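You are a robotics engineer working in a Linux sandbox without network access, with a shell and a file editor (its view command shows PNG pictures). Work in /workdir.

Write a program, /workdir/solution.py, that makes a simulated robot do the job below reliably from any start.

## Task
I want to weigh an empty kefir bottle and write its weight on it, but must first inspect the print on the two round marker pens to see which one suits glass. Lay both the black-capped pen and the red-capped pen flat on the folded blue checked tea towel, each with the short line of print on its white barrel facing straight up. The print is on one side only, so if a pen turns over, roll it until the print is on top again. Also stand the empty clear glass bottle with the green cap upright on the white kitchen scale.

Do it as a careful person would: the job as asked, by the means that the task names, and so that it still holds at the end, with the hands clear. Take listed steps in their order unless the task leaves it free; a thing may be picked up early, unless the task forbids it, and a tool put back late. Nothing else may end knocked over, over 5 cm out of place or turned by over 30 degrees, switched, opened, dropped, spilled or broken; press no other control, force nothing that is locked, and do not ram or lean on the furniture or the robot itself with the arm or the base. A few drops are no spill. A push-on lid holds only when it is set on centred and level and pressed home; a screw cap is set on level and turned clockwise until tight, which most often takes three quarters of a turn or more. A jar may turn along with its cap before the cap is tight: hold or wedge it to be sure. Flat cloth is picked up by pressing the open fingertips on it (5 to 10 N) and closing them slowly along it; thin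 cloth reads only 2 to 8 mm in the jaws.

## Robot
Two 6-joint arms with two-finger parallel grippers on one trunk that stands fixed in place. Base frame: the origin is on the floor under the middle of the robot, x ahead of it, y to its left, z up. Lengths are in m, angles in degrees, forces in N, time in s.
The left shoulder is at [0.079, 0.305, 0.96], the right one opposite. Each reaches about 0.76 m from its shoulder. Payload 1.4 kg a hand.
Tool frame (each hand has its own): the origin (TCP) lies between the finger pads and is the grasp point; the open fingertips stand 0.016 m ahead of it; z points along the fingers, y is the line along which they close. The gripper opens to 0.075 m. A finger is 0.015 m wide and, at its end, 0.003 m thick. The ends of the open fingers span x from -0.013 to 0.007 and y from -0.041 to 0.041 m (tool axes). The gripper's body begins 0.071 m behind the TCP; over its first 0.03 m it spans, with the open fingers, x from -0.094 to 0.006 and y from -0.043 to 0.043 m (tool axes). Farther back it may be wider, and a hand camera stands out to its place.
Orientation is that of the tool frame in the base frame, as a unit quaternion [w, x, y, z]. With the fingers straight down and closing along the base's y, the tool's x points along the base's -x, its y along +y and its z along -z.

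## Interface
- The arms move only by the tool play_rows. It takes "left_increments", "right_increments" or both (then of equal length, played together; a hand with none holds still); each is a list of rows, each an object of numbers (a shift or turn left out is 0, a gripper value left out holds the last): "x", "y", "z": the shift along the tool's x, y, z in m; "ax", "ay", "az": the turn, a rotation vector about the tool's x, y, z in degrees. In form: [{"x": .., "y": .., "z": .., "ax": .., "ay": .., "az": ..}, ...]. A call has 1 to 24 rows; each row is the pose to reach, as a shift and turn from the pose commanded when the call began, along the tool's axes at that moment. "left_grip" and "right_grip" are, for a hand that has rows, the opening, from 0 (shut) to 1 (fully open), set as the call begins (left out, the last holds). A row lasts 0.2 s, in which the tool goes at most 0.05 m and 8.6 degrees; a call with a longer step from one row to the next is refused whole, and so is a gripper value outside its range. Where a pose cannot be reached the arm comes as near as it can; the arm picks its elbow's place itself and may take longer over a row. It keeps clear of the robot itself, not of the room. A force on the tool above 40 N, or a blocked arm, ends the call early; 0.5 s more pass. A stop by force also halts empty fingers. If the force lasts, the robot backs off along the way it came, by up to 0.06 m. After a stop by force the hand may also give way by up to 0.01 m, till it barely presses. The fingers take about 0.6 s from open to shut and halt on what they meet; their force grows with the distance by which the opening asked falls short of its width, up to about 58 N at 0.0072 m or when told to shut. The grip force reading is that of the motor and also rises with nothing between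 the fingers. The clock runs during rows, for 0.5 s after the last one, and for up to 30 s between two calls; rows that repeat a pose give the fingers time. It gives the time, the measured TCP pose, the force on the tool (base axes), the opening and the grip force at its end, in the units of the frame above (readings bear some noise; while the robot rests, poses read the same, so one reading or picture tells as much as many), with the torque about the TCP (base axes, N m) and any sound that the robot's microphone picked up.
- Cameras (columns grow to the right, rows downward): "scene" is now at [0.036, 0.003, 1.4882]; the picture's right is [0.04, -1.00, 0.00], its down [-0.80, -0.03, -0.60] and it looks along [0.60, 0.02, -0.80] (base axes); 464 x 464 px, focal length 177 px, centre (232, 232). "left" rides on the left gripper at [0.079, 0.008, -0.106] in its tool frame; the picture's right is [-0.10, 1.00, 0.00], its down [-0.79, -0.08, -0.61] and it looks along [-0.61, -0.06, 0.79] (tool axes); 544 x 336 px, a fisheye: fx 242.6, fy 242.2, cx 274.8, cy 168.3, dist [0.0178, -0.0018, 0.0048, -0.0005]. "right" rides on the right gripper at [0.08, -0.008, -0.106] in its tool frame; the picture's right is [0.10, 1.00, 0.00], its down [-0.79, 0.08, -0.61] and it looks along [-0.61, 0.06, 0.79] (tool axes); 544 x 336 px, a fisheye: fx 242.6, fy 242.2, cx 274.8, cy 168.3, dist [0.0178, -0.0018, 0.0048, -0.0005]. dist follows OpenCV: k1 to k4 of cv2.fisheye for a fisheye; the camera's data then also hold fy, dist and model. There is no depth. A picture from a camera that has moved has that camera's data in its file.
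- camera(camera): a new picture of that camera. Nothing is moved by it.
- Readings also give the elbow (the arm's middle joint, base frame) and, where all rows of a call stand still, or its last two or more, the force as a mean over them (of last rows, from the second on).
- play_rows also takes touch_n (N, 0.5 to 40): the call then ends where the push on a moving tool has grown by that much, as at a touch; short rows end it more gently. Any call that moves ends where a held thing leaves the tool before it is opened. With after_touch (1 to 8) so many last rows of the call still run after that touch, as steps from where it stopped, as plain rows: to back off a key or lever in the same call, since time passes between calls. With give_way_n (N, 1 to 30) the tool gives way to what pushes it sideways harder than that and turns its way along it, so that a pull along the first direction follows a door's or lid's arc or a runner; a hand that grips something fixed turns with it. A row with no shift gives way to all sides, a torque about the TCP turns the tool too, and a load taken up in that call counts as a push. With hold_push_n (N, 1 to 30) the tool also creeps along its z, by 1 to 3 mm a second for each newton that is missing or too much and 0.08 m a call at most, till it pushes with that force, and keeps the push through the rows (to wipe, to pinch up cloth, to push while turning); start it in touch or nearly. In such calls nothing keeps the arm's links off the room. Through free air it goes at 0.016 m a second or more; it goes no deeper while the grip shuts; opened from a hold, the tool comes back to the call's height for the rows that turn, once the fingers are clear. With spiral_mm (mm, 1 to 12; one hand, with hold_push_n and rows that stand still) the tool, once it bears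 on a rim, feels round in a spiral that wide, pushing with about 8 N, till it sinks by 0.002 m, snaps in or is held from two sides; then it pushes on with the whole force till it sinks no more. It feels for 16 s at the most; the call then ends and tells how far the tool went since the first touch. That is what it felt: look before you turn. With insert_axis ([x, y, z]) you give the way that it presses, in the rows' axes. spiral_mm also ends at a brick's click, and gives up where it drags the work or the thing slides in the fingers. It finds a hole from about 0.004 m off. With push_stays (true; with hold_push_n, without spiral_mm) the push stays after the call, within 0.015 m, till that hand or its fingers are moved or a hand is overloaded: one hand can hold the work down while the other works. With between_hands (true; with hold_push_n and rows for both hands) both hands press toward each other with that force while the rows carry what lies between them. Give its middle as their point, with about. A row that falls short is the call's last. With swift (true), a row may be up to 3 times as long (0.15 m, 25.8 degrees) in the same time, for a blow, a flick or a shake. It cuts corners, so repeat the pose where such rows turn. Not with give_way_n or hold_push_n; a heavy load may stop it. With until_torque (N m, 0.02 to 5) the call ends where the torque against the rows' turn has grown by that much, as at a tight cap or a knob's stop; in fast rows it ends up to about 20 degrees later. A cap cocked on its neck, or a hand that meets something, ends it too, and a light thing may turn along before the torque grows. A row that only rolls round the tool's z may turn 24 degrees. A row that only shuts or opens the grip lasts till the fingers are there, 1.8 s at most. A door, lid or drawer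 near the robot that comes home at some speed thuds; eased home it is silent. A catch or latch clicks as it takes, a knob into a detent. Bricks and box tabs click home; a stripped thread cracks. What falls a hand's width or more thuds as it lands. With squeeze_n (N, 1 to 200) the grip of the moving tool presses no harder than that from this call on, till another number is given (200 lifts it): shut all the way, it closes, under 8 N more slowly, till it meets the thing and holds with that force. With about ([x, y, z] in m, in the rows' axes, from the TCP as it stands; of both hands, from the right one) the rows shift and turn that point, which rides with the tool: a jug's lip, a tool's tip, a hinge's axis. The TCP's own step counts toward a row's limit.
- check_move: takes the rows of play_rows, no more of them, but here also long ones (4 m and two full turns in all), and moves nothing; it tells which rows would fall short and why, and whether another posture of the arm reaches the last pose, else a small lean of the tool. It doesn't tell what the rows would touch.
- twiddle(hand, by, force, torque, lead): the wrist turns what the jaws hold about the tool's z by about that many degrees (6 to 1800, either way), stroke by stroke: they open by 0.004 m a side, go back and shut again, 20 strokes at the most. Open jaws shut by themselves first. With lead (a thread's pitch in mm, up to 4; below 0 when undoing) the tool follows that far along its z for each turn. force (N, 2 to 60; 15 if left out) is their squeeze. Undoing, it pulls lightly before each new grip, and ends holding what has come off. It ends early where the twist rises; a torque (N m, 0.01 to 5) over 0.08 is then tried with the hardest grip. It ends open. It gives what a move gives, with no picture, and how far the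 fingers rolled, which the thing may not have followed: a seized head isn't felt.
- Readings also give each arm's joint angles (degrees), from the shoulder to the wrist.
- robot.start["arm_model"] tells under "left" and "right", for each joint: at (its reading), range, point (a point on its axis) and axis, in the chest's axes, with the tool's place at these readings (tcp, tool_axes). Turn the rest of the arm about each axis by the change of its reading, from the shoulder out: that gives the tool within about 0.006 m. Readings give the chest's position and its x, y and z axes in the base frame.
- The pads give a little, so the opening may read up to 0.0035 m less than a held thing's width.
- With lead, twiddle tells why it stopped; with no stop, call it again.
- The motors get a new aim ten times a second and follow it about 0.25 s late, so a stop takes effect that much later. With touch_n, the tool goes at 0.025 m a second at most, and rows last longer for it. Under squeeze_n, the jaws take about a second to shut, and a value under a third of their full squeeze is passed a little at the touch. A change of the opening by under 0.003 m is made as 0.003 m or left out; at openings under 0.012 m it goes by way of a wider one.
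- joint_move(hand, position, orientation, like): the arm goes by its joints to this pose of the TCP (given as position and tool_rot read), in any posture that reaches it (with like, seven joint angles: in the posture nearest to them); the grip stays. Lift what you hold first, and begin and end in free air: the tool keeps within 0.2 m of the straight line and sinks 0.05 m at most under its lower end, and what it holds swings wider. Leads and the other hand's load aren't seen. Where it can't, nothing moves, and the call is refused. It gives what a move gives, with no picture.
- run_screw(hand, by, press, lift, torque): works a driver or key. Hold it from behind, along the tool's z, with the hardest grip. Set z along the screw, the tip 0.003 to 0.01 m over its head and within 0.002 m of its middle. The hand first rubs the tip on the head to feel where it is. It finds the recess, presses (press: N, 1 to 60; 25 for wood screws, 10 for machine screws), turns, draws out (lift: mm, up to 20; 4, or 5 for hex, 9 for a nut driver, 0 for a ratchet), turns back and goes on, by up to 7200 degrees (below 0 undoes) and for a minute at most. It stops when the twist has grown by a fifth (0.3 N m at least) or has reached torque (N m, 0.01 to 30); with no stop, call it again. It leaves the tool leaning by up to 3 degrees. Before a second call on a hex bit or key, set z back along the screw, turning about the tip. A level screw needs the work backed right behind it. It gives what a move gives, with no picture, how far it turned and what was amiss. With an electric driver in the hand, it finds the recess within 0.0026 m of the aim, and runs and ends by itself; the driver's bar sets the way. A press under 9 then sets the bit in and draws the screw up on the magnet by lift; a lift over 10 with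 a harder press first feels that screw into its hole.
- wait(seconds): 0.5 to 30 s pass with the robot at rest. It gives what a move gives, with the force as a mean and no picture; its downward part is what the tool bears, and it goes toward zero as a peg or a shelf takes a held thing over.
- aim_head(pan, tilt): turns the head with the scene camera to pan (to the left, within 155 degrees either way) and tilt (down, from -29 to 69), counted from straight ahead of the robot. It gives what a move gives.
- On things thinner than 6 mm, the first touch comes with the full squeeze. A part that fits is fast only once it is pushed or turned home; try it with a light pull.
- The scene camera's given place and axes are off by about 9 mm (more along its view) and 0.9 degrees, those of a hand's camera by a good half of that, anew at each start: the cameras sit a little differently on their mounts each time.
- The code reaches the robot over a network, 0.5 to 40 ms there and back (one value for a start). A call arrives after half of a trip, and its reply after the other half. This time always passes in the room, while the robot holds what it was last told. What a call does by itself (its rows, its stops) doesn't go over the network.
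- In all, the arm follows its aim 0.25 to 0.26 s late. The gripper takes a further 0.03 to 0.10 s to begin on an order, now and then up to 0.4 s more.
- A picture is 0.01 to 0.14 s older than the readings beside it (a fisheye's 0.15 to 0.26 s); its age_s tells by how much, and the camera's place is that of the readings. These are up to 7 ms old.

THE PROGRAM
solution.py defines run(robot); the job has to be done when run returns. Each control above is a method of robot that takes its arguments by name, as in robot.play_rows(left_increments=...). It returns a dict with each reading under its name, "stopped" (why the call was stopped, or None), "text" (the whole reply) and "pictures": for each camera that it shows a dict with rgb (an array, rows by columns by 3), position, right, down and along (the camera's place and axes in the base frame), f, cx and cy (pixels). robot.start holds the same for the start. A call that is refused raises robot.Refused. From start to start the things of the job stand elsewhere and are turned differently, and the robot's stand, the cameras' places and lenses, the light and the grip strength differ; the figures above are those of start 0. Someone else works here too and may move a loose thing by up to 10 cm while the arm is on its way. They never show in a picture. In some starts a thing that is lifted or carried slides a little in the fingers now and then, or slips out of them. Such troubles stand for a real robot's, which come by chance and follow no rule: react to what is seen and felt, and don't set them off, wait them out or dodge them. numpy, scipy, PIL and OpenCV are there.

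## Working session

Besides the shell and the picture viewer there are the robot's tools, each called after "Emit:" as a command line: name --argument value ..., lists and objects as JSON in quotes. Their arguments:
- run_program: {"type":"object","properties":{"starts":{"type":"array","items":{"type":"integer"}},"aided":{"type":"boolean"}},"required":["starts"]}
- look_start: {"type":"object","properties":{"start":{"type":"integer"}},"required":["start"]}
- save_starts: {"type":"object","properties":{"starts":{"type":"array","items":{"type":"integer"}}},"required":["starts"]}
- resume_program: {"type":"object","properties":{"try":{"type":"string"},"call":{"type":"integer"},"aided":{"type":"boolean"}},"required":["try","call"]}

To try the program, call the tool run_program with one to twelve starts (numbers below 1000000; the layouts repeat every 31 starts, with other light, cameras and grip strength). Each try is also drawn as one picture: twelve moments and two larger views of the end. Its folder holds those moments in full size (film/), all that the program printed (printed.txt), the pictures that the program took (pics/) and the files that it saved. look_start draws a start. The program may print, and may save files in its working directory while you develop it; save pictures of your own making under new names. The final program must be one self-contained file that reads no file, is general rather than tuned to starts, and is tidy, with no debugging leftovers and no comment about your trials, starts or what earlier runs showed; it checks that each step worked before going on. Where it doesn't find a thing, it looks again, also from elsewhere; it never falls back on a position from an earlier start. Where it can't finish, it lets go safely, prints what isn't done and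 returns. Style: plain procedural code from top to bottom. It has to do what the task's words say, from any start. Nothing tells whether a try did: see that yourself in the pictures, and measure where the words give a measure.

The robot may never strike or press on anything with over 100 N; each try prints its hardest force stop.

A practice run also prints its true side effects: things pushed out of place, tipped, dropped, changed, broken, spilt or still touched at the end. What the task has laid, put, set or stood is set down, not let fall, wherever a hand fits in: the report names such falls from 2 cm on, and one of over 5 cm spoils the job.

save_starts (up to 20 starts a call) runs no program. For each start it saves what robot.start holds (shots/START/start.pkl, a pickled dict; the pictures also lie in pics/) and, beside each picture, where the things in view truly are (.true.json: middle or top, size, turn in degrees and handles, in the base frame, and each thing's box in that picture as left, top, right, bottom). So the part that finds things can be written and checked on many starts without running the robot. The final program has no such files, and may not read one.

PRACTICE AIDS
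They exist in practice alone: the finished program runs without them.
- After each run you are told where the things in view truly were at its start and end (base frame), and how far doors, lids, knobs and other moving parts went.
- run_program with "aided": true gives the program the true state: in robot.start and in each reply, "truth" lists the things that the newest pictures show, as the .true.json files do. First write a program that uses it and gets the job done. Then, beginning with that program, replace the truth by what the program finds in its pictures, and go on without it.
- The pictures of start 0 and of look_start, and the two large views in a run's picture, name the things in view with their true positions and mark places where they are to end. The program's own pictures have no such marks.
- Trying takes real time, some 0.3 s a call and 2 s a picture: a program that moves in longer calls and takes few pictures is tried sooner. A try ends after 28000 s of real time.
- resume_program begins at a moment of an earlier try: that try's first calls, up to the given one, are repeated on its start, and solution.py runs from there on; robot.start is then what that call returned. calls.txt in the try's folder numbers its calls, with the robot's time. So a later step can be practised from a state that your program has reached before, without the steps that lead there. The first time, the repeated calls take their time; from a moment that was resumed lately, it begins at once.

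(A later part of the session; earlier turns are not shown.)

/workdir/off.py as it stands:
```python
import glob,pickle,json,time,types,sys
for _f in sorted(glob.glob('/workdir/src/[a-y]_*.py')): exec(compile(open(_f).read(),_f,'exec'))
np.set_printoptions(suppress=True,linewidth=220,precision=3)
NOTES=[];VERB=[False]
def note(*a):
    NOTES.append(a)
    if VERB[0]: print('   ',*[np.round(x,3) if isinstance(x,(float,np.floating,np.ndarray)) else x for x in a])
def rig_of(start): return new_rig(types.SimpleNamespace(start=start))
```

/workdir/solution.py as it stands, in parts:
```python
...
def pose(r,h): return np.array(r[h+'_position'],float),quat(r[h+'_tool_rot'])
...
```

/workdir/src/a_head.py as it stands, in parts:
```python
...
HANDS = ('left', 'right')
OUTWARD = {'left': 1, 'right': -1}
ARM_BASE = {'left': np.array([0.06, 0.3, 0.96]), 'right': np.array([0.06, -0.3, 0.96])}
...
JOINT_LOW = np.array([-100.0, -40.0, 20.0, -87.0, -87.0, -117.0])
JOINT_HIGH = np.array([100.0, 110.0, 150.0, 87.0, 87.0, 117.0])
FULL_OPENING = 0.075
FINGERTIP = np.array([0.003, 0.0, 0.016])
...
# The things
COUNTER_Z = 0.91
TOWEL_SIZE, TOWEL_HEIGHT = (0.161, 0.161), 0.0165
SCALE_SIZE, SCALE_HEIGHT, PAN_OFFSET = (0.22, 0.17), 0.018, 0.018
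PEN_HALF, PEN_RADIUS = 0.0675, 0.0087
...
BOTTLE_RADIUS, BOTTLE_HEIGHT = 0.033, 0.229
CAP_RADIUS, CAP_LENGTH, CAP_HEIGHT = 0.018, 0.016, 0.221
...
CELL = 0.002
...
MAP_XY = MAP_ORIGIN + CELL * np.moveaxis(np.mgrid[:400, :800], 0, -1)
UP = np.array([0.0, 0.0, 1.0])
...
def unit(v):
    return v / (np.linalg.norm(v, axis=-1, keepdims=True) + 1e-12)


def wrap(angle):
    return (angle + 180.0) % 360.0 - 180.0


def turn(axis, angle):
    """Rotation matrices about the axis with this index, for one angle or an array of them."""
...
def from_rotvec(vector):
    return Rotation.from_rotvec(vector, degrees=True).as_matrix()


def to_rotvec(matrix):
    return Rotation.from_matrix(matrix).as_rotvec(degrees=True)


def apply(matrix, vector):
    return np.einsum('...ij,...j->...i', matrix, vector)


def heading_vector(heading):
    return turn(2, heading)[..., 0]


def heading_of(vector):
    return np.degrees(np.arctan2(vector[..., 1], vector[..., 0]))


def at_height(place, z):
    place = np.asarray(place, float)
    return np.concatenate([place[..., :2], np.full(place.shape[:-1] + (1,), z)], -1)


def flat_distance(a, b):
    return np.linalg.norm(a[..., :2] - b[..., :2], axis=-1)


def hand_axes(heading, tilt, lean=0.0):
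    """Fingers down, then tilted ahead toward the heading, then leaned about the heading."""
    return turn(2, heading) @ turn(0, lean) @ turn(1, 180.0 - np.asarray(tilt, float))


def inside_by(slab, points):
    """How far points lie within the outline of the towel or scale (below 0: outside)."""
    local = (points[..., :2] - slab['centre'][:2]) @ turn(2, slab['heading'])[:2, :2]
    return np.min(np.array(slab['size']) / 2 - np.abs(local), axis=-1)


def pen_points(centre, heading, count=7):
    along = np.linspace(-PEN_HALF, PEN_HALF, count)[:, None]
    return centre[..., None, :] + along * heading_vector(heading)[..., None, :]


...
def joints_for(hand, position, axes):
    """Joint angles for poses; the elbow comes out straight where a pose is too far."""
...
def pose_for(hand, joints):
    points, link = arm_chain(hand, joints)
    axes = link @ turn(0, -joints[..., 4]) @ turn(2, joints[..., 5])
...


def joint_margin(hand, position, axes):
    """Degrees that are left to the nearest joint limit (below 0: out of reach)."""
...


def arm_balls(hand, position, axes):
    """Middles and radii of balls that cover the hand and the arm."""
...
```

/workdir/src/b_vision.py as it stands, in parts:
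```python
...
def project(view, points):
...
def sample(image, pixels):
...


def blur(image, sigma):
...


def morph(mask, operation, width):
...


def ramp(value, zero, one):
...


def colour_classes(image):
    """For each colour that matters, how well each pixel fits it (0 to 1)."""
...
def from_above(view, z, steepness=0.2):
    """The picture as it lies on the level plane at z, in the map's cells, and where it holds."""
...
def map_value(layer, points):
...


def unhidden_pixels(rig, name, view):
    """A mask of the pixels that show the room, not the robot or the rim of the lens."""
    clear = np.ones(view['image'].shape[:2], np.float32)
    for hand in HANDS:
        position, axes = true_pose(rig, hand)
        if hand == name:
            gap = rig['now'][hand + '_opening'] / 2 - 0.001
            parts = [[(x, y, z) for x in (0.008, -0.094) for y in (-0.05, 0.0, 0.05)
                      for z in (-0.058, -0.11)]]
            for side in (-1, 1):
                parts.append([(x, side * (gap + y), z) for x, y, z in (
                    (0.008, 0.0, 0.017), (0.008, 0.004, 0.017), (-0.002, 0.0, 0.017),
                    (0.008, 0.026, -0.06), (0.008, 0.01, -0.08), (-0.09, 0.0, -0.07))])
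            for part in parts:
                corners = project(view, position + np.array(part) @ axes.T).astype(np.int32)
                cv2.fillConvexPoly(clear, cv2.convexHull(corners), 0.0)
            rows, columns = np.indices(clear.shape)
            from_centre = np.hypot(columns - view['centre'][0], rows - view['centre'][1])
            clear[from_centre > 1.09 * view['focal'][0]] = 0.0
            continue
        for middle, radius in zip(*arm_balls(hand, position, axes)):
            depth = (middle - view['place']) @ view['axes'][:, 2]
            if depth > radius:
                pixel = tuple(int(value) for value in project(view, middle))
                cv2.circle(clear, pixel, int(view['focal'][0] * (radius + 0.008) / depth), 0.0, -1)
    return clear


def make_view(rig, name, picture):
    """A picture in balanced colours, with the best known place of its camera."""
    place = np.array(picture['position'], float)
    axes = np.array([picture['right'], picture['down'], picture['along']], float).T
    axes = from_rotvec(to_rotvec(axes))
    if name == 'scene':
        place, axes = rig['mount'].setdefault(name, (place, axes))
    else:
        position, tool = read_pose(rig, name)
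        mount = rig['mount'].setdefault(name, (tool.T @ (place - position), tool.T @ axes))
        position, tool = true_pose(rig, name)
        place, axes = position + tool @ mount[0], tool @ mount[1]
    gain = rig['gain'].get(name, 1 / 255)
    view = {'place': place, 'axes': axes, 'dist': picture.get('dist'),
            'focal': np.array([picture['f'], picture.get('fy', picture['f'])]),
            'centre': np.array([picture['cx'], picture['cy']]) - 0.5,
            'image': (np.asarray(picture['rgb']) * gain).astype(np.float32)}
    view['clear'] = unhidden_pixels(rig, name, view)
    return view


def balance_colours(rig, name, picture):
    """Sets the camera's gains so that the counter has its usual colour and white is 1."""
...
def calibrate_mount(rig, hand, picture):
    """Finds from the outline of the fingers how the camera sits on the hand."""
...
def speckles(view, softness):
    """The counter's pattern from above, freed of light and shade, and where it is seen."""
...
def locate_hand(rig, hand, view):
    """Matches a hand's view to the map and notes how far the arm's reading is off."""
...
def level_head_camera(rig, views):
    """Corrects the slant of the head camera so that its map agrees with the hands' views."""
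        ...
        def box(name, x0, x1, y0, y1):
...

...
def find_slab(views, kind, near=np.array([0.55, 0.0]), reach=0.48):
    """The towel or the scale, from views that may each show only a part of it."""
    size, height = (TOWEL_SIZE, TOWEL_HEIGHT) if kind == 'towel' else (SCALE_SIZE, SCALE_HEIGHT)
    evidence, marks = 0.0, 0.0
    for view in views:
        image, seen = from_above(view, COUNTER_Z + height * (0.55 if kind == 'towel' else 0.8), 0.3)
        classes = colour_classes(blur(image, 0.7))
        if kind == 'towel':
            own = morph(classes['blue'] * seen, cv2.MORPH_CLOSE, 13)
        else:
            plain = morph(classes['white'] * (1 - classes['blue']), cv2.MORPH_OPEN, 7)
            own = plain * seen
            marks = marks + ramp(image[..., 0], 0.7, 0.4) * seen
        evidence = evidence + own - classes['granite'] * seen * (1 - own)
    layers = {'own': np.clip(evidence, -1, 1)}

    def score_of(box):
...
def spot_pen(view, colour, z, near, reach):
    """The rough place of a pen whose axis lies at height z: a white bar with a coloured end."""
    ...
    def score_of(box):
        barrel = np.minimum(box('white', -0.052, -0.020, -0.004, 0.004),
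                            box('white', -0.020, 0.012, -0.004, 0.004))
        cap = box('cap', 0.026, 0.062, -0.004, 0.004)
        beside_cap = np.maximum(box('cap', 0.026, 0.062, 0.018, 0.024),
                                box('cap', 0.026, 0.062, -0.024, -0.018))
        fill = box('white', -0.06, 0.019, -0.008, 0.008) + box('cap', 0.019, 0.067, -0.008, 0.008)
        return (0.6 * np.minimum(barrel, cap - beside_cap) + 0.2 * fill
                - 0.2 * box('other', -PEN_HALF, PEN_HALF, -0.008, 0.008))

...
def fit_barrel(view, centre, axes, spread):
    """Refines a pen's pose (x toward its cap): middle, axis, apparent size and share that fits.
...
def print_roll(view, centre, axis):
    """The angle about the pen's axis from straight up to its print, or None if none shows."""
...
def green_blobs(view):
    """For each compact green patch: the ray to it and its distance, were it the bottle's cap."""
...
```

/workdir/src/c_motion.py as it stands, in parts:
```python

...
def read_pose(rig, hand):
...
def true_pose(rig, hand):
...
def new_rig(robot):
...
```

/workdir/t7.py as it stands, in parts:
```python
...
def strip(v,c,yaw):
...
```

View /workdir/v/g.png

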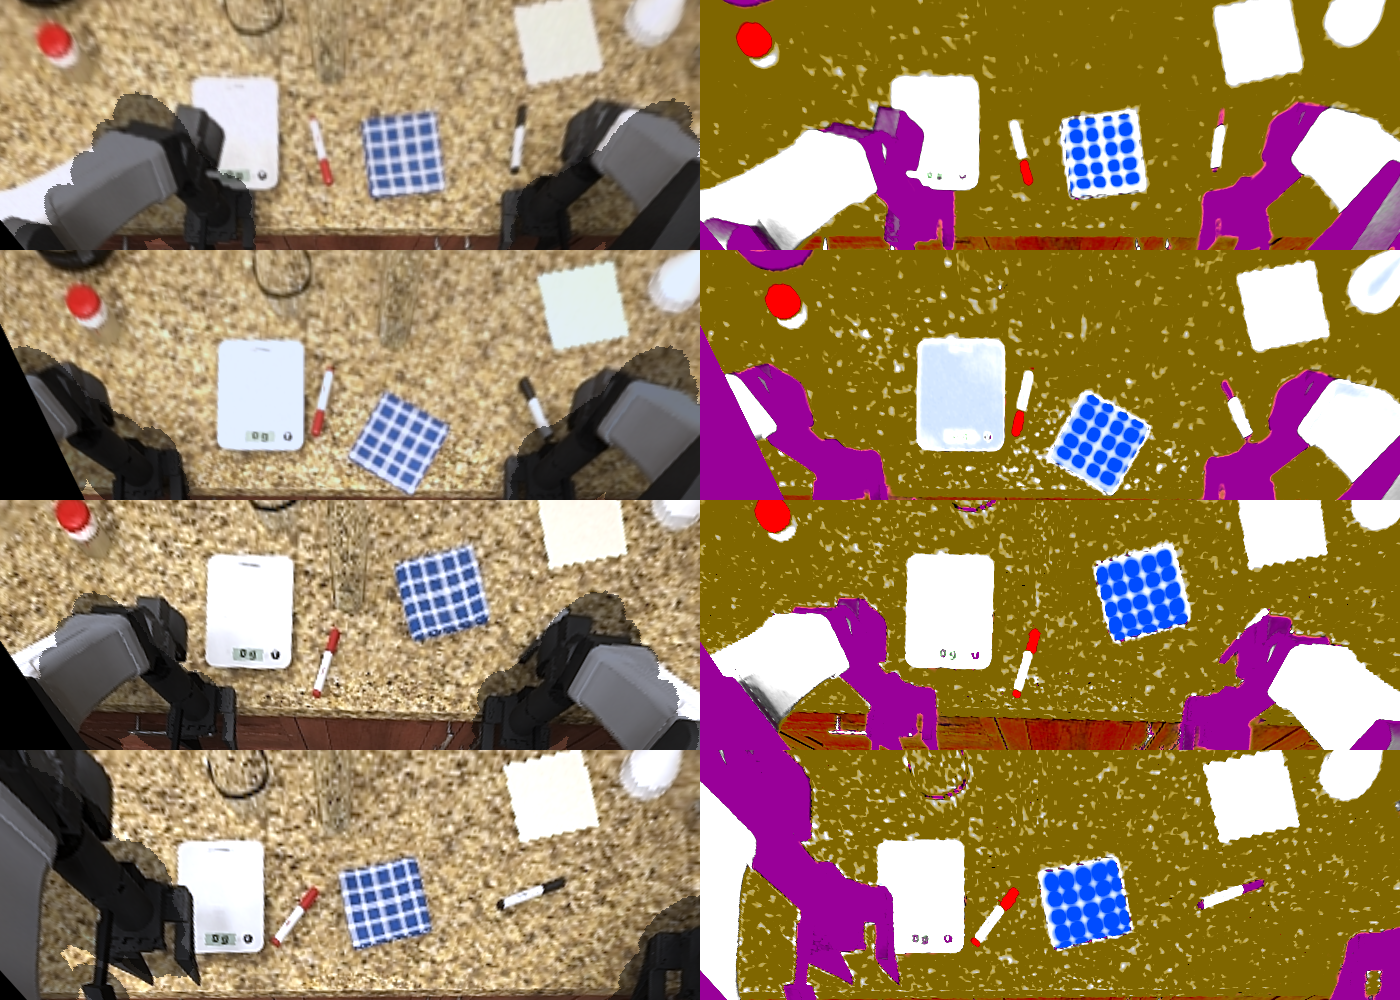

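```bash
cd /workdir; cat > rep.py <<'E'
def rep(f,a,b):
    s=open(f).read(); assert s.count(a)==1,(s.count(a),a); open(f,'w').write(s.replace(a,b))
def repfun(f,name,b):
    import re
    s=open(f).read(); m=re.search(r'^def '+name+r'\(.*?(?=^def |^# ----|\Z)',s,re.S|re.M); assert m,name
    open(f,'w').write(s[:m.start()]+(b.strip('\n')+'\n\n\n' if b.strip() else '')+s[m.end():])
E
python3 - <<'E'
from rep import *
f='src/b_vision.py'
rep(f,"""        for middle, radius in zip(*arm_balls(hand, position, axes)):
            depth = (middle - view['place']) @ view['axes'][:, 2]
            if depth > radius:
                pixel = tuple(int(value) for value in project(view, middle))
                cv2.circle(clear, pixel, int(view['focal'][0] * (radius + 0.008) / depth), 0.0, -1)
""","""        ball = unit(np.mgrid[-1:2, -1:2, -1:2].reshape(3, -1).T)
        for middle, radius in zip(*arm_balls(hand, position, axes)):
            if (middle - view['place']) @ view['axes'][:, 2] > radius + 0.02:
                corners = project(view, middle + (radius + 0.01) * ball).astype(np.int32)
                cv2.fillConvexPoly(clear, cv2.convexHull(corners), 0.0)
""")
rep(f,"""'image': (np.asarray(picture['rgb']) * gain).astype(np.float32)}""","""'image': np.minimum(picture['rgb'] * gain, 255 * np.min(gain)).astype(np.float32)}""")
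rep(f,"""own = morph(classes['blue'] * seen, cv2.MORPH_CLOSE, 13)""","""own = morph(classes['blue'] * seen, cv2.MORPH_DILATE, 15) * (1 - classes['granite']) * seen""")
rep(f,"""        fill = box('white'""","""        beside_cap = np.maximum(beside_cap, box('cap', 0.090, 0.100, -0.004, 0.004))
        beside_barrel = np.minimum(box('white', -0.05, 0.01, 0.018, 0.024),
                                   box('white', -0.05, 0.01, -0.024, -0.018))
        fill = box('white'""")
rep(f,"""+ 0.2 * fill
""","""+ 0.2 * fill - 0.25 * beside_barrel
""")
E
cat >> src/c_motion.py <<'E'

def as_read(rig, hand, position, axes):
    """What the arm reads when it truly is at this pose."""
    shift, twist = rig['error'][hand]
    return position - shift, axes @ twist.T


def within_limits(hand, position, axes):
    """The pose itself, or a near one that the joints allow."""
    return pose_for(hand, np.clip(joints_for(hand, position, axes), JOINT_LOW, JOINT_HIGH))


def look(rig, name):
    """A new view from a camera; that of a hand also renews where the hand truly is."""
    view = make_view(rig, name, rig['robot'].camera(camera=name)['pictures'][name])
    return view if name == 'scene' else locate_hand(rig, name, view)


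def play(rig, hand, poses, opening=None, **options):
    """Plays commanded poses, one to a row.  Returns False if the robot stopped on the way."""
    if opening is not None:
        options[hand + '_grip'] = float(np.clip(opening / FULL_OPENING, 0.0, 1.0))
    for first in range(0, len(poses), 24):
        origin, frame = rig['aim'][hand]
        part = poses[first:first + 24]
        rows = [dict(zip(('x', 'y', 'z', 'ax', 'ay', 'az'),
                         np.r_[frame.T @ (position - origin), to_rotvec(frame.T @ axes)].tolist()))
                for position, axes in part]
        reply = rig['now'] = rig['robot'].play_rows(**{hand + '_increments': rows}, **options)
        if reply['stopped'] or any(key.startswith(hand + ' hand out of reach') for key in reply):
            note('STOPPED', reply['stopped'], [(k, v) for k, v in reply.items() if 'reach' in k])  # DEV
            rig['aim'][hand] = read_pose(rig, hand)
            return False
        rig['aim'][hand] = part[-1]
    return True


def set_jaws(rig, hand, opening, **options):
    return play(rig, hand, [rig['aim'][hand]], opening, **options)


def path_between(hand, start, goal, speed):
    """Poses at 0.2 s intervals: on a straight line where the arm allows, else joint by joint."""
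    twist = to_rotvec(start[1].T @ goal[1])
    seconds = max(np.linalg.norm(goal[0] - start[0]) / speed,
                  np.linalg.norm(twist) / min(32.0, 500 * speed))
    count = int(np.ceil(seconds * 1.3 / 0.2)) + 1
    while True:
        even = np.linspace(0.0, 1.0, count + 1)[:, None]
        share = even - 0.3 * np.sin(2 * np.pi * even) / (2 * np.pi)
        positions = start[0] + share * (goal[0] - start[0])
        axes = start[1] @ from_rotvec(share * twist)
        if joint_margin(hand, positions[1:], axes[1:]).min() < -1.0:
            ends = joints_for(hand, *start), joints_for(hand, *goal)
            positions, axes = pose_for(hand, ends[0] + share * (ends[1] - ends[0]))
        positions[1:], axes[1:] = within_limits(hand, positions[1:], axes[1:])
        shifts = np.linalg.norm(np.diff(positions, axis=0), axis=1)
        turns = np.linalg.norm(to_rotvec(axes[:-1].transpose(0, 2, 1) @ axes[1:]), axis=1)
        if (shifts.max() < 0.048 and turns.max() < 8.0) or count > 200:
            return list(zip(positions[1:], axes[1:]))
        count += 2


def path_through(rig, hand, goals, speed):
    """Commanded poses that lead the hand truly through the goals."""
    poses = [rig['aim'][hand]]
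    for goal in goals:
        poses += path_between(hand, poses[-1], within_limits(hand, *as_read(rig, hand, *goal)), speed)
    return poses[1:]


def move(rig, hand, goals, speed=0.06, opening=None):
    return play(rig, hand, path_through(rig, hand, goals, speed), opening)


def bottle_gap(rig, hand, position, axes):
    """The room between the arm at a true pose and the standing bottle."""
    bottle = rig['things'].get('bottle')
    if bottle is None:
        return np.ones(position.shape[:-1])
    middles, radii = arm_balls(hand, position, axes)
    height = middles[..., 2] - bottle['foot'][2]
    girth = np.interp(height - 0.5 * radii, [0.14, 0.2], [BOTTLE_RADIUS, CAP_RADIUS])
    beside = np.maximum(flat_distance(middles, bottle['foot']) - girth, 0.0)
    return (np.hypot(beside, np.maximum(height - BOTTLE_HEIGHT, 0.0)) - radii).min(-1)


def drawn_back(hand, pose, distance):
    """The pose, shifted level toward the arm's base but not closer to it than 0.27 m."""
    out = at_height(pose[0] - ARM_BASE[hand], 0.0)
    return pose[0] - unit(out) * np.clip(np.linalg.norm(out) - 0.27, 0.0, distance), pose[1]


def travel(rig, hand, goal, speed=0.18, opening=None):
    """Goes to a pose through free air, swinging in toward the robot if the bottle is in the way."""
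    start = true_pose(rig, hand)
    best_gap, best_path = -np.inf, None
    enough = min(0.04, bottle_gap(rig, hand, *start), bottle_gap(rig, hand, *goal)) - 0.004
    for distance in (0.0, 0.04, 0.08, 0.14, 0.25):
        detour = [drawn_back(hand, pose, distance) for pose in (start, goal)] if distance else []
        path = path_through(rig, hand, detour + [goal], speed)
        positions, axes = map(np.array, zip(*path))
        gap = bottle_gap(rig, hand, positions + rig['error'][hand][0], axes).min()
        if gap > best_gap + 0.002:
            best_gap, best_path = gap, path
        if gap >= enough:
            break
    note('travel', hand, goal[0], 'gap', best_gap, 'detour', distance)  # DEV
    return play(rig, hand, best_path, opening)


def nudge(rig, hand, goal, speed=0.03):
    """Shifts the command by what the hand still lacks, so that the joints' lag is made up."""
    aim, now, wanted = rig['aim'][hand], read_pose(rig, hand), as_read(rig, hand, *goal)
    lag = np.clip(aim[0] - now[0], -0.012, 0.012)
    twist = np.clip(to_rotvec(now[1].T @ aim[1]), -3.0, 3.0)
    target = within_limits(hand, wanted[0] + lag, wanted[1] @ from_rotvec(twist))
    return play(rig, hand, path_between(hand, aim, target, speed))


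def settle(rig, hand, goal, across=0.001, height=0.002, tries=6):
    """Nudges the hand until it is at the goal, across its jaws and in height, within bounds."""
    for _ in range(tries):
        position, axes = true_pose(rig, hand)
        miss = goal[0] - position
        note('  settle', miss @ axes[:, 1] * 1e3, miss * 1e3, to_rotvec(axes.T @ goal[1]))  # DEV
        if (abs(miss @ axes[:, 1]) < across and abs(miss[2]) < height
                and np.linalg.norm(miss) < 0.006 and np.linalg.norm(to_rotvec(axes.T @ goal[1])) < 2):
            break
        if not nudge(rig, hand, goal):
            return False
    return True


def rise(rig, hand, z, speed=0.08):
    """Takes the hand straight up to at least this height."""
    position, axes = true_pose(rig, hand)
    return position[2] > z - 0.008 or move(rig, hand, [(at_height(position, z), axes)], speed)


def park(rig, hand):
    """Takes the hand out to the side, clear of the counter and of the head camera's view."""
    heading = 50.0 * OUTWARD[hand]
    goal = (at_height(ARM_BASE[hand] + 0.29 * heading_vector(heading), COUNTER_Z + 0.14),
            hand_axes(heading, 15.0))
    for _ in range(3):
        if np.linalg.norm(true_pose(rig, hand)[0] - goal[0]) < 0.05:
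            return
        rise(rig, hand, COUNTER_Z + 0.085, 0.12)
        travel(rig, hand, goal, 0.2)

E
cat > src/d_survey.py <<'E'

# ---------------------------------------------------------------- keeping track of the things

def surface_under(rig, points):
    """The height of the counter, the towel or the scale at these places."""
    z = np.full(points.shape[:-1], COUNTER_Z)
    for kind in ('towel', 'scale'):
        slab = rig['things'].get(kind)
        if slab is not None:
            z = np.where(inside_by(slab, points) > 0, slab['centre'][2], z)
    return z


def find_pen(rig, view, colour, near=np.array([0.55, 0.0]), reach=0.6):
    """The rough place of a pen, on whatever it lies."""
    pen = spot_pen(view, colour, float(surface_under(rig, near)) + PEN_RADIUS, near, reach)
    if pen is not None:
        z = float(surface_under(rig, pen['centre'])) + PEN_RADIUS
        if abs(z - pen['centre'][2]) > 0.002:
            pen = spot_pen(view, colour, z, pen['centre'], 0.05)
    return pen


def measure_pen(rig, view, pen, size_spread=0.003):
    """The exact pose of a pen in a close view, with the roll of its print."""
    ground = surface_under(rig, pen_points(pen['centre'], pen['heading']))
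    level = np.ptp(ground) < 0.002
    spread = [0.006, 0.004, 0.0008 if level else 0.01, 0.5 if level else 10.0, 4.0, size_spread]
    centre, axis, stretch, fitting = fit_barrel(view, pen['centre'], turn(2, pen['heading']), spread)
    roll = print_roll(view, centre, axis)
    note('pen', centre, heading_of(axis), 'pitch', np.degrees(axis[2]), 'stretch', stretch, 'fit', fitting, 'roll', roll)  # DEV
    if fitting < 0.45:
        return None
    return {'centre': centre, 'heading': float(heading_of(axis)), 'axis': axis, 'stretch': stretch,
            'roll': roll}


def see_pen(rig, view, colour, near, reach):
    pen = find_pen(rig, view, colour, near, reach)
    return pen and measure_pen(rig, view, pen)


def find_standing_bottle(rig, view):
    """The bottle from its cap: a green patch of the right size, with nothing white around it."""
    white = colour_classes(view['image'])['white']
    best_cost, bottle = 1.0, None
    for blob in green_blobs(view):
        for floor in (COUNTER_Z + SCALE_HEIGHT, COUNTER_Z):
            distance = (floor + CAP_HEIGHT - view['place'][2]) / min(blob['ray'][2], -0.01)
            foot = at_height(view['place'] + distance * blob['ray'], floor)
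            if surface_under(rig, foot) > COUNTER_Z:
                break
        ring = foot + CAP_HEIGHT * UP + 0.04 * heading_vector(np.arange(0, 360, 20)) @ view['axes'].T
        cost = (2.5 * abs(np.log(blob['distance'] / distance))
                + 0.4 * sample(white, project(view, ring[None])).mean()
                + 5 * max(0.0, abs(foot[1]) - 0.35) + 5 * max(0.0, foot[0] - 0.85))
        note('cap', foot, cost)  # DEV
        if cost < best_cost:
            best_cost, bottle = cost, {'foot': foot}
    return bottle


def overview(rig):
    """Parks both hands and finds everything anew in the head camera's picture."""
    for hand in HANDS:
        park(rig, hand)
    view = look(rig, 'scene')
    things = rig['things']
    for kind in ('towel', 'scale'):
        things[kind] = find_slab([view], kind)
    for colour in PENS:
        things[colour] = find_pen(rig, view, colour)
    things['bottle'] = find_standing_bottle(rig, view)
    granite, seen = from_above(view, COUNTER_Z)
    rig['bare'] = morph(colour_classes(blur(granite, 2.0))['granite'] * seen > 0.3, cv2.MORPH_CLOSE, 5)


def viewing_pose(hand, place, short=0.05, height=0.085):
    """A pose from which the hand's camera looks down on a place."""
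    out = at_height(place - ARM_BASE[hand], 0.0)
    distance = np.clip(np.linalg.norm(out) - short, 0.36, 0.5)
    return (at_height(ARM_BASE[hand] + distance * unit(out), COUNTER_Z + height),
            hand_axes(heading_of(out), np.interp(distance, [0.4, 0.5], [10.0, 22.0])))


def calibrate(rig):
    """Makes the map and finds how the three cameras truly sit.  Returns False if it cannot."""
    robot = rig['robot']
    for hand in HANDS:
        park(rig, hand)
    overhead = robot.camera(camera='scene')['pictures']['scene']
    balance_colours(rig, 'scene', overhead)
    scene = make_view(rig, 'scene', overhead)
    rig['map'] = speckles(scene, 0.5)[0]
    overview(rig)
    views, pens = {}, {}
    for hand, colour in (('left', 'red'), ('right', 'black')):
        places = [ARM_BASE[hand] + [0.48, -inward * OUTWARD[hand], 0.0] for inward in (0.2, -0.1)]
        if rig['things'][colour] is not None:
            places.insert(0, rig['things'][colour]['centre'])
        for place in places:
            travel(rig, hand, viewing_pose(hand, place), opening=FULL_OPENING)
            set_jaws(rig, hand, FULL_OPENING)
            picture = robot.camera(camera=hand)['pictures'][hand]
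            balance_colours(rig, hand, picture)
            if calibrate_mount(rig, hand, picture):
                view = locate_hand(rig, hand, make_view(rig, hand, picture))
                if view['matches'] is not None:
                    views[hand], pens[hand] = view, (colour, place, rig['now'])
                    break
        else:
            return False
        park(rig, hand)
    level_head_camera(rig, list(views.values()))
    place, axes = rig['mount']['scene']
    rig['map'] = speckles(dict(scene, axes=axes), 0.5)[0]
    sizes = []
    for hand, (colour, near, readings) in pens.items():
        view = views[hand] = locate_hand(dict(rig, now=readings), hand, views[hand])
        pen = find_pen(rig, view, colour, near, 0.13)
        pen = pen and measure_pen(rig, view, pen, 0.03)
        if pen is not None:
            sizes.append(pen['stretch'])
    size = np.mean(sizes) if sizes else 1.0
    place = at_height(place, COUNTER_Z + (place[2] - COUNTER_Z) / size)
    rig['mount']['scene'] = (place, axes)
    rig['map'] = speckles(dict(scene, place=place, axes=axes), 0.5)[0]
    for hand, (_, _, readings) in pens.items():
        locate_hand(dict(rig, now=readings), hand, views[hand])
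    return True

E
cat > src/e_pens.py <<'E'

# ---------------------------------------------------------------- the pens

PEN_OPENING = 0.027
MOST_LEAN = 17.0
HIDDEN_ROLL = -150.0
# Ways to hold a pen: the hand's heading from the pen's, its tilt, its lean, the place on the barrel.
PEN_GRIPS = np.array([(flip, tilt, lean, along) for flip in (0, 180) for tilt in range(-22, 39, 4)
                      for lean in (0, -8, 8, -16, 16) for along in (0.0, -0.042)], float)
GRIP_COSTS = (((PEN_GRIPS[:, 1] - 8) / 24) ** 2 + (PEN_GRIPS[:, 2] / 7) ** 2
              + 0.8 * (PEN_GRIPS[:, 3] != 0))


def other_pen(rig, colour):
    return rig['things'].get(PENS[1 - PENS.index(colour)])


def grip_pose(centre, heading, grip):
    """The hand's pose that holds a lying pen by this grip, the fingertips just off the ground."""
    flip, tilt, lean, along = np.moveaxis(grip, -1, 0)
    slant, roll = np.radians(tilt), np.radians(np.abs(lean))
    depth = (PEN_RADIUS - 0.0012 - (PEN_OPENING / 2 + 0.002) * np.sin(roll)) / np.cos(roll)
    down = np.stack([np.sin(slant), 0 * slant, np.cos(slant)], -1)
    in_tool = FINGERTIP - down * (depth - 0.004 * np.abs(np.sin(slant)))[..., None]
    axes = hand_axes(heading + flip, tilt, lean)
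    return centre + along[..., None] * heading_vector(heading) - apply(axes, in_tool), axes


def pose_cost(rig, hand, position, axes):
    """How awkward true poses are: near the end of the arm's reach, or near the bottle."""
    read = as_read(rig, hand, position, axes)
    farther = unit(at_height(position - ARM_BASE[hand], 0.0)) + UP
    cost = np.where(joint_margin(hand, *read) > 3.0, 0.0, np.inf)
    for spare, price in ((0.004, np.inf), (0.012, 2.0), (0.022, 0.7), (0.035, 0.3)):
        cost = cost + np.where(joint_margin(hand, read[0] + spare * farther, read[1]) > 0, 0.0, price)
    cost = cost + (joints_for(hand, *read)[..., 5] / 110) ** 4
    gap = bottle_gap(rig, hand, position, axes)
    return cost + np.where(gap > 0.008, 4 * ramp(gap, 0.04, 0.008) ** 2, np.inf)


def distance_to_pen(pen, points):
    if pen is None:
        return np.ones(points.shape[:-1])
    axis = heading_vector(pen['heading'])
    along = np.clip((points - pen['centre']) @ axis, -PEN_HALF, PEN_HALF)
    return flat_distance(points, pen['centre'] + along[..., None] * axis)


def holding_costs(rig, hand, colour, grips, centres, headings):
    """The cost of holding the pen by each grip (rows) at each lying place (columns)."""
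    position, axes = grip_pose(centres[None], headings[None], grips[:, None])
    cost = pose_cost(rig, hand, position, axes)
    for side in (-0.019, 0.019):
        finger = position + apply(axes, FINGERTIP + [0.0, side, 0.0])
        blocked = ((surface_under(rig, finger) > centres[:, 2])
                   | (distance_to_pen(other_pen(rig, colour), finger) < PEN_RADIUS + 0.002))
        cost = cost + 6.0 * blocked
    return cost


def towel_slots(rig, colour):
    """Places for a pen on the towel: middles, headings and what speaks against each."""
    towel, other = rig['things']['towel'], other_pen(rig, colour)
    alone = other is None or inside_by(towel, other['centre']) < 0
    sidesteps = (-0.023, 0.023) if alone else np.arange(-0.046, 0.047, 0.0115)
    headings, aside = (grid.ravel() for grid in np.meshgrid(np.arange(0.0, 360, 12), sidesteps))
    centres = towel['centre'] + PEN_RADIUS * UP + aside[:, None] * heading_vector(headings + 90)
    points = pen_points(centres, headings)
    margin = inside_by(towel, points).min(-1)
    gap = distance_to_pen(other, points).min(-1)
    cost = (3 * ramp(margin, 0.009, -0.002) + 4 * ramp(gap, 0.044, 0.026) ** 2
            + ramp(np.abs(aside), 0.025, 0.06))
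    usable = (margin > -0.002) & (gap > 0.026)
    return centres[usable], headings[usable], cost[usable]


def counter_slots(rig, colour):
    """Free places on the counter between the arms, for passing a pen from hand to hand."""
    own = distance_to_pen(rig['things'][colour], at_height(MAP_XY, COUNTER_Z)) < 0.028
    free = np.maximum(rig['bare'], own) * (surface_under(rig, MAP_XY) == COUNTER_Z)
    if rig['things'].get('bottle') is not None:
        free *= flat_distance(MAP_XY, rig['things']['bottle']['foot']) > BOTTLE_RADIUS + 0.01
    room = CELL * cv2.distanceTransform(free.astype(np.uint8), cv2.DIST_L2, 5)
    x, y, headings = (grid.ravel() for grid in np.meshgrid(
        np.arange(0.36, 0.57, 0.025), np.arange(-0.15, 0.16, 0.025), np.arange(0.0, 360, 30)))
    centres = at_height(np.c_[x, y], COUNTER_Z + PEN_RADIUS)
    spare = map_value(room, pen_points(centres, headings)).min(-1)
    usable = (spare > 0.026) & (map_value(room, centres) > 0.04)
    return centres[usable], headings[usable], 1.5 * ramp(spare[usable], 0.055, 0.026)


def slot_costs(rig, hand, colour, slots):
    """For each grip and slot, the cost of moving the pen there; None if it cannot be gripped."""
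    pen = rig['things'][colour]
    taking = GRIP_COSTS + holding_costs(rig, hand, colour, PEN_GRIPS, pen['centre'][None],
                                        np.array([pen['heading']]))[:, 0]
    chosen = np.argsort(taking)[:40]
    chosen = chosen[np.isfinite(taking[chosen])]
    if len(chosen) == 0 or len(slots[0]) == 0:
        return None
    way = 3 * flat_distance(slots[0], pen['centre']) + np.abs(wrap(slots[1] - pen['heading'])) / 200
    laying = holding_costs(rig, hand, colour, PEN_GRIPS[chosen], slots[0], slots[1])
    return PEN_GRIPS[chosen], taking[chosen, None] + laying + slots[2] + way


def onward_costs(rig, hand, colour, slots):
    """For each slot on the counter, the cost for this hand to take the pen on to the towel."""
    plain = PEN_GRIPS[:, 2] == 0
    centres, headings, against = towel_slots(rig, colour)
    laying = holding_costs(rig, hand, colour, PEN_GRIPS[plain], centres, headings) + against
    taking = holding_costs(rig, hand, colour, PEN_GRIPS[plain], slots[0], slots[1])
    return (taking + (GRIP_COSTS[plain] + laying.min(1, initial=np.inf))[:, None]).min(0)


def room_left_costs(rig, colour, slots):
    """For each slot on the empty towel, how hard it makes it to lay the second pen beside it."""
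    second = PENS[1 - PENS.index(colour)]
    pen = rig['things'].get(second)
    if pen is None or inside_by(rig['things']['towel'], pen['centre']) >= 0:
        return 0.0
    plans = [slot_costs(rig, hand, second, slots) for hand in HANDS]
    direct = np.min([np.full(len(slots[0]), 7.0)] + [plan[1].min(0) for plan in plans if plan], 0)
    points = pen_points(slots[0], slots[1])
    apart = np.array([distance_to_pen({'centre': centre, 'heading': heading}, points).min(-1)
                      for centre, heading in zip(slots[0], slots[1])]) > 0.04
    return np.where(apart, direct, 7.0).min(1)


def plan_pen_move(rig, colour):
    """The best next move of a pen: onto the towel, or to where the other hand can take it on."""
    best = {'cost': np.inf}
    for goal in ('towel', 'counter'):
        if best['cost'] < 4.0:
            break
        slots = towel_slots(rig, colour) if goal == 'towel' else counter_slots(rig, colour)
        later = room_left_costs(rig, colour, slots) if goal == 'towel' else 0.0
        for hand, partner in (HANDS, HANDS[::-1]):
            options = slot_costs(rig, hand, colour, slots)
            if options is None:
                continue
            grips, costs = options
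            if goal == 'counter':
                costs = costs + 2.0 + onward_costs(rig, partner, colour, slots)
            costs = costs + 1.0 * (flat_distance(true_pose(rig, hand)[0],
                                                 rig['things'][colour]['centre']) > 0.15)
            grip, slot = np.unravel_index(np.argmin(costs + later), costs.shape)
            if costs[grip, slot] < best['cost']:
                best = {'cost': costs[grip, slot], 'hand': hand, 'grip': grips[grip], 'goal': goal,
                        'centre': slots[0][slot], 'heading': slots[1][slot]}
    note('plan', colour, best)  # DEV
    return best if np.isfinite(best['cost']) else None


def inspect_pen(rig, colour, plan):
    """Hovers over a pen and measures it closely.  Returns None if it is not there."""
    hand, pen = plan['hand'], rig['things'][colour]
    park(rig, HANDS[1 - HANDS.index(hand)])
    position, axes = grip_pose(pen['centre'], pen['heading'], plan['grip'])
    goal = drawn_back(hand, (position + 0.05 * UP, axes), 0.01)
    rise(rig, hand, goal[0][2])
    travel(rig, hand, goal, 0.15, FULL_OPENING)
    set_jaws(rig, hand, FULL_OPENING)
    view = look(rig, hand)
    if view['matches'] is None:
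        return None
    return see_pen(rig, view, colour, pen['centre'], 0.12)


def leaned_for_roll(rig, hand, pen, grip):
    """The grip, leaned after the print so that leaning back when laying it down rolls it up."""
    roll = HIDDEN_ROLL if pen['roll'] is None else pen['roll']
    wanted = np.clip(grip[2] + 0.5 * roll * np.cos(np.radians(grip[0])), -MOST_LEAN, MOST_LEAN)
    for lean in np.linspace(wanted, grip[2], 6):
        leaned = np.array([grip[0], grip[1], lean, grip[3]])
        if np.isfinite(pose_cost(rig, hand, *grip_pose(pen['centre'], pen['heading'], leaned))):
            break
    return leaned


def holds_pen(rig, hand):
    return 0.011 < rig['now'][hand + '_opening'] < 0.023


def take_pen(rig, colour, plan):
    """Centres the jaws on the pen and grips it.  Returns its pose in the tool frame, or None."""
    hand, pen = plan['hand'], rig['things'][colour]
    grip = leaned_for_roll(rig, hand, pen, plan['grip'])
    position, axes = grip_pose(pen['centre'], pen['heading'], grip)
    if not move(rig, hand, [(position + 0.024 * UP, axes)], 0.04, 0.045):
        return None
    for height, opening in ((0.024, 0.045), (0.004, 0.038)):
        set_jaws(rig, hand, opening)
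        if not settle(rig, hand, (position + height * UP, axes), 0.002, 0.003, 3):
            return None
        seen = see_pen(rig, look(rig, hand), colour, pen['centre'], 0.02)
        if seen is None or abs(wrap(seen['heading'] - pen['heading'])) > 10:
            return None
        pen = seen
        position, axes = grip_pose(pen['centre'], pen['heading'], grip)
    set_jaws(rig, hand, PEN_OPENING)
    if not settle(rig, hand, (position, axes), 0.0006, 0.0012, 8):
        return None
    set_jaws(rig, hand, 0.0, squeeze_n=40)
    set_jaws(rig, hand, 0.0)
    if not holds_pen(rig, hand):
        return None
    position, axes = true_pose(rig, hand)
    in_plane = np.array([1.0, 0.0, 1.0])
    return {'centre': in_plane * (axes.T @ (pen['centre'] - position)),
            'axis': unit(in_plane * (axes.T @ pen['axis']))}


def pen_in_hand(rig, hand, view, held):
    """Measures anew how the pen lies in the jaws: its middle, its axis and its print's side."""
    position, axes = true_pose(rig, hand)
    axis = axes @ held['axis']
    frame = np.column_stack([axis, axes[:, 1], np.cross(axis, axes[:, 1])])
    centre, axis, _, fitting = fit_barrel(view, position + axes @ held['centre'], frame,
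                                          [0.004, 0.0006, 0.002, 3.0, 0.7, 0.002])
    roll = print_roll(view, centre, axis)
    note('held', axes.T @ (centre - position) * 1e3, held['centre'] * 1e3, 'pitch', np.degrees(axis[2]), np.degrees(frame[2, 0]), 'fit', fitting, 'roll', roll)  # DEV
    if fitting < 0.4:
        return dict(held, roll=None)
    return {'centre': axes.T @ (centre - position), 'axis': axes.T @ axis, 'roll': roll}


def laying_pose(rig, hand, held, roll, centre, heading):
    """The hand's pose that lays the held pen flat at a place, its print as far up as can be."""
    axes = true_pose(rig, hand)[1]
    axis = axes @ held['axis']
    level = turn(1, np.degrees(np.arcsin(axis[2]))) @ turn(2, -heading_of(axis)) @ axes
    corners = FINGERTIP + [(x, y, 0.0) for x in (-0.004, 0.004) for y in (-0.011, 0.011)]
    best_cost, best = np.inf, None
    for change in np.arange(-44.0, 45.0):
        axes = turn(2, heading) @ turn(0, change) @ level
        digging = max(0.0, -PEN_RADIUS - ((corners - held['centre']) @ axes[2]).min())
        position = centre - axes @ held['centre'] + digging * UP
        cost = (abs(roll + change) + 0.01 * abs(change) + 20000 * max(0.0, digging - 0.0005)
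                + 20 * max(0.0, 3.0 - joint_margin(hand, *as_read(rig, hand, position, axes))))
        if cost < best_cost:
            best_cost, best = cost, (position, axes)
    note('laying', roll, best_cost, 'lean', np.degrees(np.arcsin(best[1][2, 1])))  # DEV
    return best


def carry_pen(rig, colour, plan, held):
    """Carries the held pen low to above its slot.  Returns the hand's view there, or None."""
    hand = plan['hand']
    position, axes = true_pose(rig, hand)
    centre, heading = position + axes @ held['centre'], heading_of(axes @ held['axis'])
    swept = centre + np.linspace(0, 1, 12)[:, None] * (plan['centre'] - centre)
    turned = heading + np.linspace(0, 1, 12) * wrap(plan['heading'] - heading)
    crosses = distance_to_pen(other_pen(rig, colour), pen_points(swept, turned)).min() < 0.028
    z = COUNTER_Z + PEN_RADIUS + (0.046 if crosses else 0.034)
    if not nudge(rig, hand, (position + (z - centre[2] + 0.004) * UP, axes), 0.05):
        return None
    axes = turn(2, plan['heading'] - heading) @ axes
    if not travel(rig, hand, (at_height(plan['centre'], z) - axes @ held['centre'], axes), 0.12):
        return None
    set_jaws(rig, hand, 0.0)
    return look(rig, hand) if holds_pen(rig, hand) else None


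def renew_slot(rig, colour, plan, view):
    """Looks whether the towel is still where it was; if not, picks a new slot and returns True."""
    before = rig['things']['towel']
    scene = look(rig, 'scene')
    towel = find_slab([view, scene], 'towel', before['centre'], 0.14)
    if towel is None or flat_distance(towel['centre'], before['centre']) < 0.008:
        return False
    rig['things']['towel'] = towel
    centres, headings, against = towel_slots(rig, colour)
    costs = holding_costs(rig, plan['hand'], colour, plan['grip'][None], centres, headings)[0]
    slot = np.argmin(costs + against + np.abs(wrap(headings - plan['heading'])) / 100)
    plan.update(centre=centres[slot], heading=headings[slot])
    return True


def move_pen(rig, colour, plan):
    """Takes the pen, lays it in its slot and lets go.  Returns False if anything went amiss."""
    hand, pen = plan['hand'], rig['things'][colour]
    held = take_pen(rig, colour, plan)
    if held is None:
        return False
    for _ in range(3):
        view = carry_pen(rig, colour, plan, held)
        if view is None:
            return False
        if plan['goal'] != 'towel' or not renew_slot(rig, colour, plan, view):
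            break
    held = pen_in_hand(rig, hand, view, held)
    roll = next(value for value in (held['roll'], pen['roll'], HIDDEN_ROLL) if value is not None)
    position, axes = laying_pose(rig, hand, held, roll, plan['centre'], plan['heading'])
    if not (move(rig, hand, [(position + 0.008 * UP, axes)], 0.03)
            and settle(rig, hand, (position - 0.001 * UP, axes), 0.004, 0.001, 3)
            and holds_pen(rig, hand)):
        return False
    dev_look(rig, hand, 'down')  # DEV
    set_jaws(rig, hand, 0.025)
    dev_look(rig, hand, 'opened')  # DEV
    set_jaws(rig, hand, 0.034)
    rig['things'][colour] = {'centre': plan['centre'], 'heading': plan['heading']}
    return rise(rig, hand, position[2] + 0.04, 0.05)


def pen_lies_right(rig, pen, tolerance):
    margin = inside_by(rig['things']['towel'], pen_points(pen['centre'], pen['heading'])).min()
    return (pen['roll'] is not None and abs(pen['roll']) < tolerance and margin > -0.004
            and abs(pen['axis'][2]) < 0.07)


def lay_pen(rig, colour):
    """Moves and rolls a pen until a close look shows it on the towel with its print on top."""
    things = rig['things']
    for attempt in range(14):
        if things[colour] is None or things['towel'] is None:
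            return False
        plan = plan_pen_move(rig, colour)
        if plan is None:
            return False
        before, pen = things[colour], inspect_pen(rig, colour, plan)
        if pen is None:
            overview(rig)
            continue
        things[colour] = pen
        if pen_lies_right(rig, pen, 6.0 + 0.5 * attempt):
            return True
        if (flat_distance(pen['centre'], before['centre']) > 0.02
                or abs(wrap(pen['heading'] - before['heading'])) > 10):
            continue
        if not move_pen(rig, colour, plan):
            set_jaws(rig, plan['hand'], 0.034)
            overview(rig)
    return False

E
python3 - <<'E'
from rep import *
rep('src/a_head.py',"COUNTER_Z = 0.91\n","PENS = ('black', 'red')\nCOUNTER_Z = 0.91\n")
E
cat > src/z_run.py <<'E'

def run(robot):
    rig = new_rig(robot)
    calibrate(rig)
    for colour in PENS:
        overview(rig)
        print(colour, lay_pen(rig, colour))
    overview(rig)
E
cat > dev/harness.py <<'E'


import pickle as _pk, time as _tm, traceback as _tb
_LOG=[];_F=open('notes.txt','w');_T={'t':0}
np.set_printoptions(suppress=True,linewidth=250,precision=4)
def _fmt(x):
    if isinstance(x,(float,np.floating)): return '%.4g'%x if abs(x)>0.01 else '%.4f'%x
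    if isinstance(x,np.ndarray): return '['+' '.join(_fmt(float(y)) for y in x.ravel())+']'
    if isinstance(x,dict): return ' '.join(k+'='+_fmt(v) for k,v in x.items())
    return str(x)
def note(*a): _F.write('%d %.1f '%(len(_LOG)-1,_T['t'])+' '.join(map(_fmt,a))+'\n');_F.flush()
def dev_look(rig,hand,tag):
    if 'truth' in rig['now']: note('devlook',tag,rig['now'][hand+'_opening']);look(rig,hand);note('tcp',true_pose(rig,hand)[0])
class _Wrap:
    def __init__(s,r): s._r=r;s.start=r.start;s.Refused=r.Refused;_LOG.append(('start',{},r.start))
    def __getattr__(s,n):
        f=getattr(s._r,n)
        def g(**k):
            r=f(**k);_LOG.append((n,k,r));_T['t']=r.get('time_s',_T['t'])
            if n=='camera':
                note('CAM',k['camera'],*['%s%s y%.0f t%s'%(x['name'].split()[-1][:3],x['centre'],x['yaw'],x['tilt']) for x in r.get('truth',[]) if x['name'] in('marker pen','glass bottle','folded tea towel')])
            return r
        return g
_run=run
def run(robot):
    t=_tm.process_time()
    try: _run(_Wrap(robot))
    except Exception: print(_tb.format_exc()[-900:])
    finally: _pk.dump(_LOG,open('log.pkl','wb'));note('cpu',_tm.process_time()-t)
E
cat > build.sh <<'E'
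#!/bin/bash
# ./build.sh [runfile]  : development build
cd /workdir; cat src/[a-y]_*.py ${1:-src/z_run.py} dev/harness.py > solution.py; python3 -m py_compile solution.py
E
chmod +x build.sh; ./build.sh
cat > t10.py <<'E'
from off import *
for s in range(int(sys.argv[1]),int(sys.argv[2])):
    d=pickle.load(open(f'shots/{s}/start.pkl','rb'));rig=rig_of(d);t=json.load(open(f'shots/{s}/pics/000_scene.true.json'))['things']
    P=sorted([x for x in t if x['name']=='marker pen'],key=lambda x:x['centre'][1]);t={x['name']:x for x in t};T=rig['things']
    T['towel']=dict(centre=at_height(t['folded tea towel']['centre'],.9265),heading=t['folded tea towel']['yaw'],size=TOWEL_SIZE)
    T['scale']=dict(centre=at_height(t['kitchen scale']['centre'],.928),heading=0,size=SCALE_SIZE)
    T['bottle']=dict(foot=at_height(t['glass bottle']['centre'],.91))
    for c,p in zip(PENS,P): T[c]=dict(centre=np.array(p['centre']),heading=p['yaw'])
    rig['bare']=(MAP_XY[...,0]>T['scale']['centre'][0]-.185)*1.
    o=f'{s:2d}';t0=time.time()
    for c in PENS:
        for k in range(3):
            p=plan_pen_move(rig,c)
            if p is None: o+=' NONE';break
            o+=f" | {c[0]} {p['hand'][0]} {p['goal'][0]} {p['cost']:.1f} t{p['grip'][1]:.0f} l{p['grip'][2]:.0f} a{p['grip'][3]*1e3:.0f} h{wrap(p['heading']+p['grip'][0]):.0f}"
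            T[c]=dict(centre=p['centre'],heading=p['heading'])
            if p['goal']=='towel':break
            o+=str(p['centre'][:2])
    print(o,'%.1fs'%(time.time()-t0))
E
python3 t10.py 0 31
```

```text
 0 | b r t 1.8 t18 l0 a0 h-12 | r l t 3.8 t34 l0 a-42 h-12 0.1s
 1 | b r t 2.7 t26 l0 a0 h12 | r r t 3.0 t34 l0 a0 h12 0.1s
 2 | b r t 2.4 t22 l0 a0 h0 | r l t 3.0 t34 l0 a0 h0 0.1s
 3 | b r t 3.7 t38 l0 a0 h24 | r r t 4.3 t38 l0 a0 h24 0.4s
 4 | b r t 1.8 t18 l0 a0 h12 | r r t 2.4 t30 l0 a0 h12 0.1s
 5 | b r t 2.2 t18 l0 a0 h-12 | r l t 2.9 t34 l0 a0 h-12 0.1s
 6 | b r t 2.7 t26 l0 a0 h-12 | r l t 2.7 t30 l0 a0 h-12 0.0s
 7 | b r t 3.1 t30 l0 a0 h-12 | r l t 3.5 t38 l0 a0 h-12 0.0s
 8 | b r t 2.4 t26 l0 a0 h-12 | r r t 3.8 t34 l0 a-42 h-12 0.1s
 9 | b r t 2.9 t30 l0 a0 h12 | r r t 4.8 t30 l8 a0 h12 0.3s
10 | b r t 3.1 t34 l0 a0 h0 | r r t 5.5 t34 l8 a0 h0 0.2s
11 | b r t 2.2 t26 l0 a0 h-24 | r r t 6.3 t38 l8 a-42 h-24 0.2s
12 | b r t 2.0 t22 l0 a0 h0 | r l t 2.6 t30 l0 a0 h0 0.1s
13 | b r t 1.9 t18 l0 a0 h12 | r r t 2.9 t34 l0 a0 h12 0.1s
14 | b r t 1.8 t14 l0 a0 h-24 | r r t 4.8 t38 l8 a0 h-24 0.2s
15 | b r t 1.8 t14 l0 a0 h0 | r l t 3.2 t38 l0 a0 h0 0.1s
16 | b r t 3.4 t34 l0 a0 h48 | r l c 6.6 t34 l0 a0 h0[0.51  0.025] | r r t 3.8 t34 l0 a-42 h48 0.4s
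17 | b r t 1.9 t14 l0 a0 h-24 | r l t 3.2 t34 l0 a0 h-24 0.1s
18 | b r t 3.2 t34 l0 a0 h12 | r r t 3.0 t34 l0 a0 h12 0.1s
19 | b r t 2.3 t22 l0 a0 h0 | r l t 2.7 t30 l0 a0 h0 0.1s
20 | b r t 2.0 t18 l0 a0 h-24 | r l c 4.3 t14 l0 a0 h-90[0.385 0.025] | r r t 2.6 t22 l0 a0 h-24 0.5s
21 | b r t 2.1 t26 l0 a0 h-12 | r r t 4.5 t34 l8 a0 h-12 0.2s
22 | b r t 3.7 t38 l0 a0 h0 | r r t 5.4 t38 l8 a0 h0 0.3s
23 | b r t 2.8 t26 l0 a0 h12 | r r t 2.4 t30 l0 a0 h12 0.1s
24 | b r t 3.5 t34 l0 a0 h0 | r l t 2.9 t30 l0 a0 h-12 0.1s
25 | b r t 2.3 t26 l0 a0 h-12 | r r t 4.2 t38 l0 a-42 h-12 0.2s
26 | b r t 3.7 t34 l0 a0 h0 | r l c 6.0 t26 l0 a0 h0[0.46  0.075] | r r t 3.7 t38 l0 a0 h0 0.4s
27 | b r t 3.2 t34 l0 a0 h24 | r r t 3.1 t34 l0 a0 h24 0.1s
28 | b r t 2.4 t22 l0 a0 h0 | r r t 2.6 t30 l0 a0 h0 0.1s
29 | b r t 2.2 t18 l0 a0 h-24 | r l t 2.9 t30 l0 a0 h-24 0.1s
30 | b r t 3.2 t34 l0 a0 h-12 | r l t 2.8 t34 l0 a0 h-12 0.1s
```

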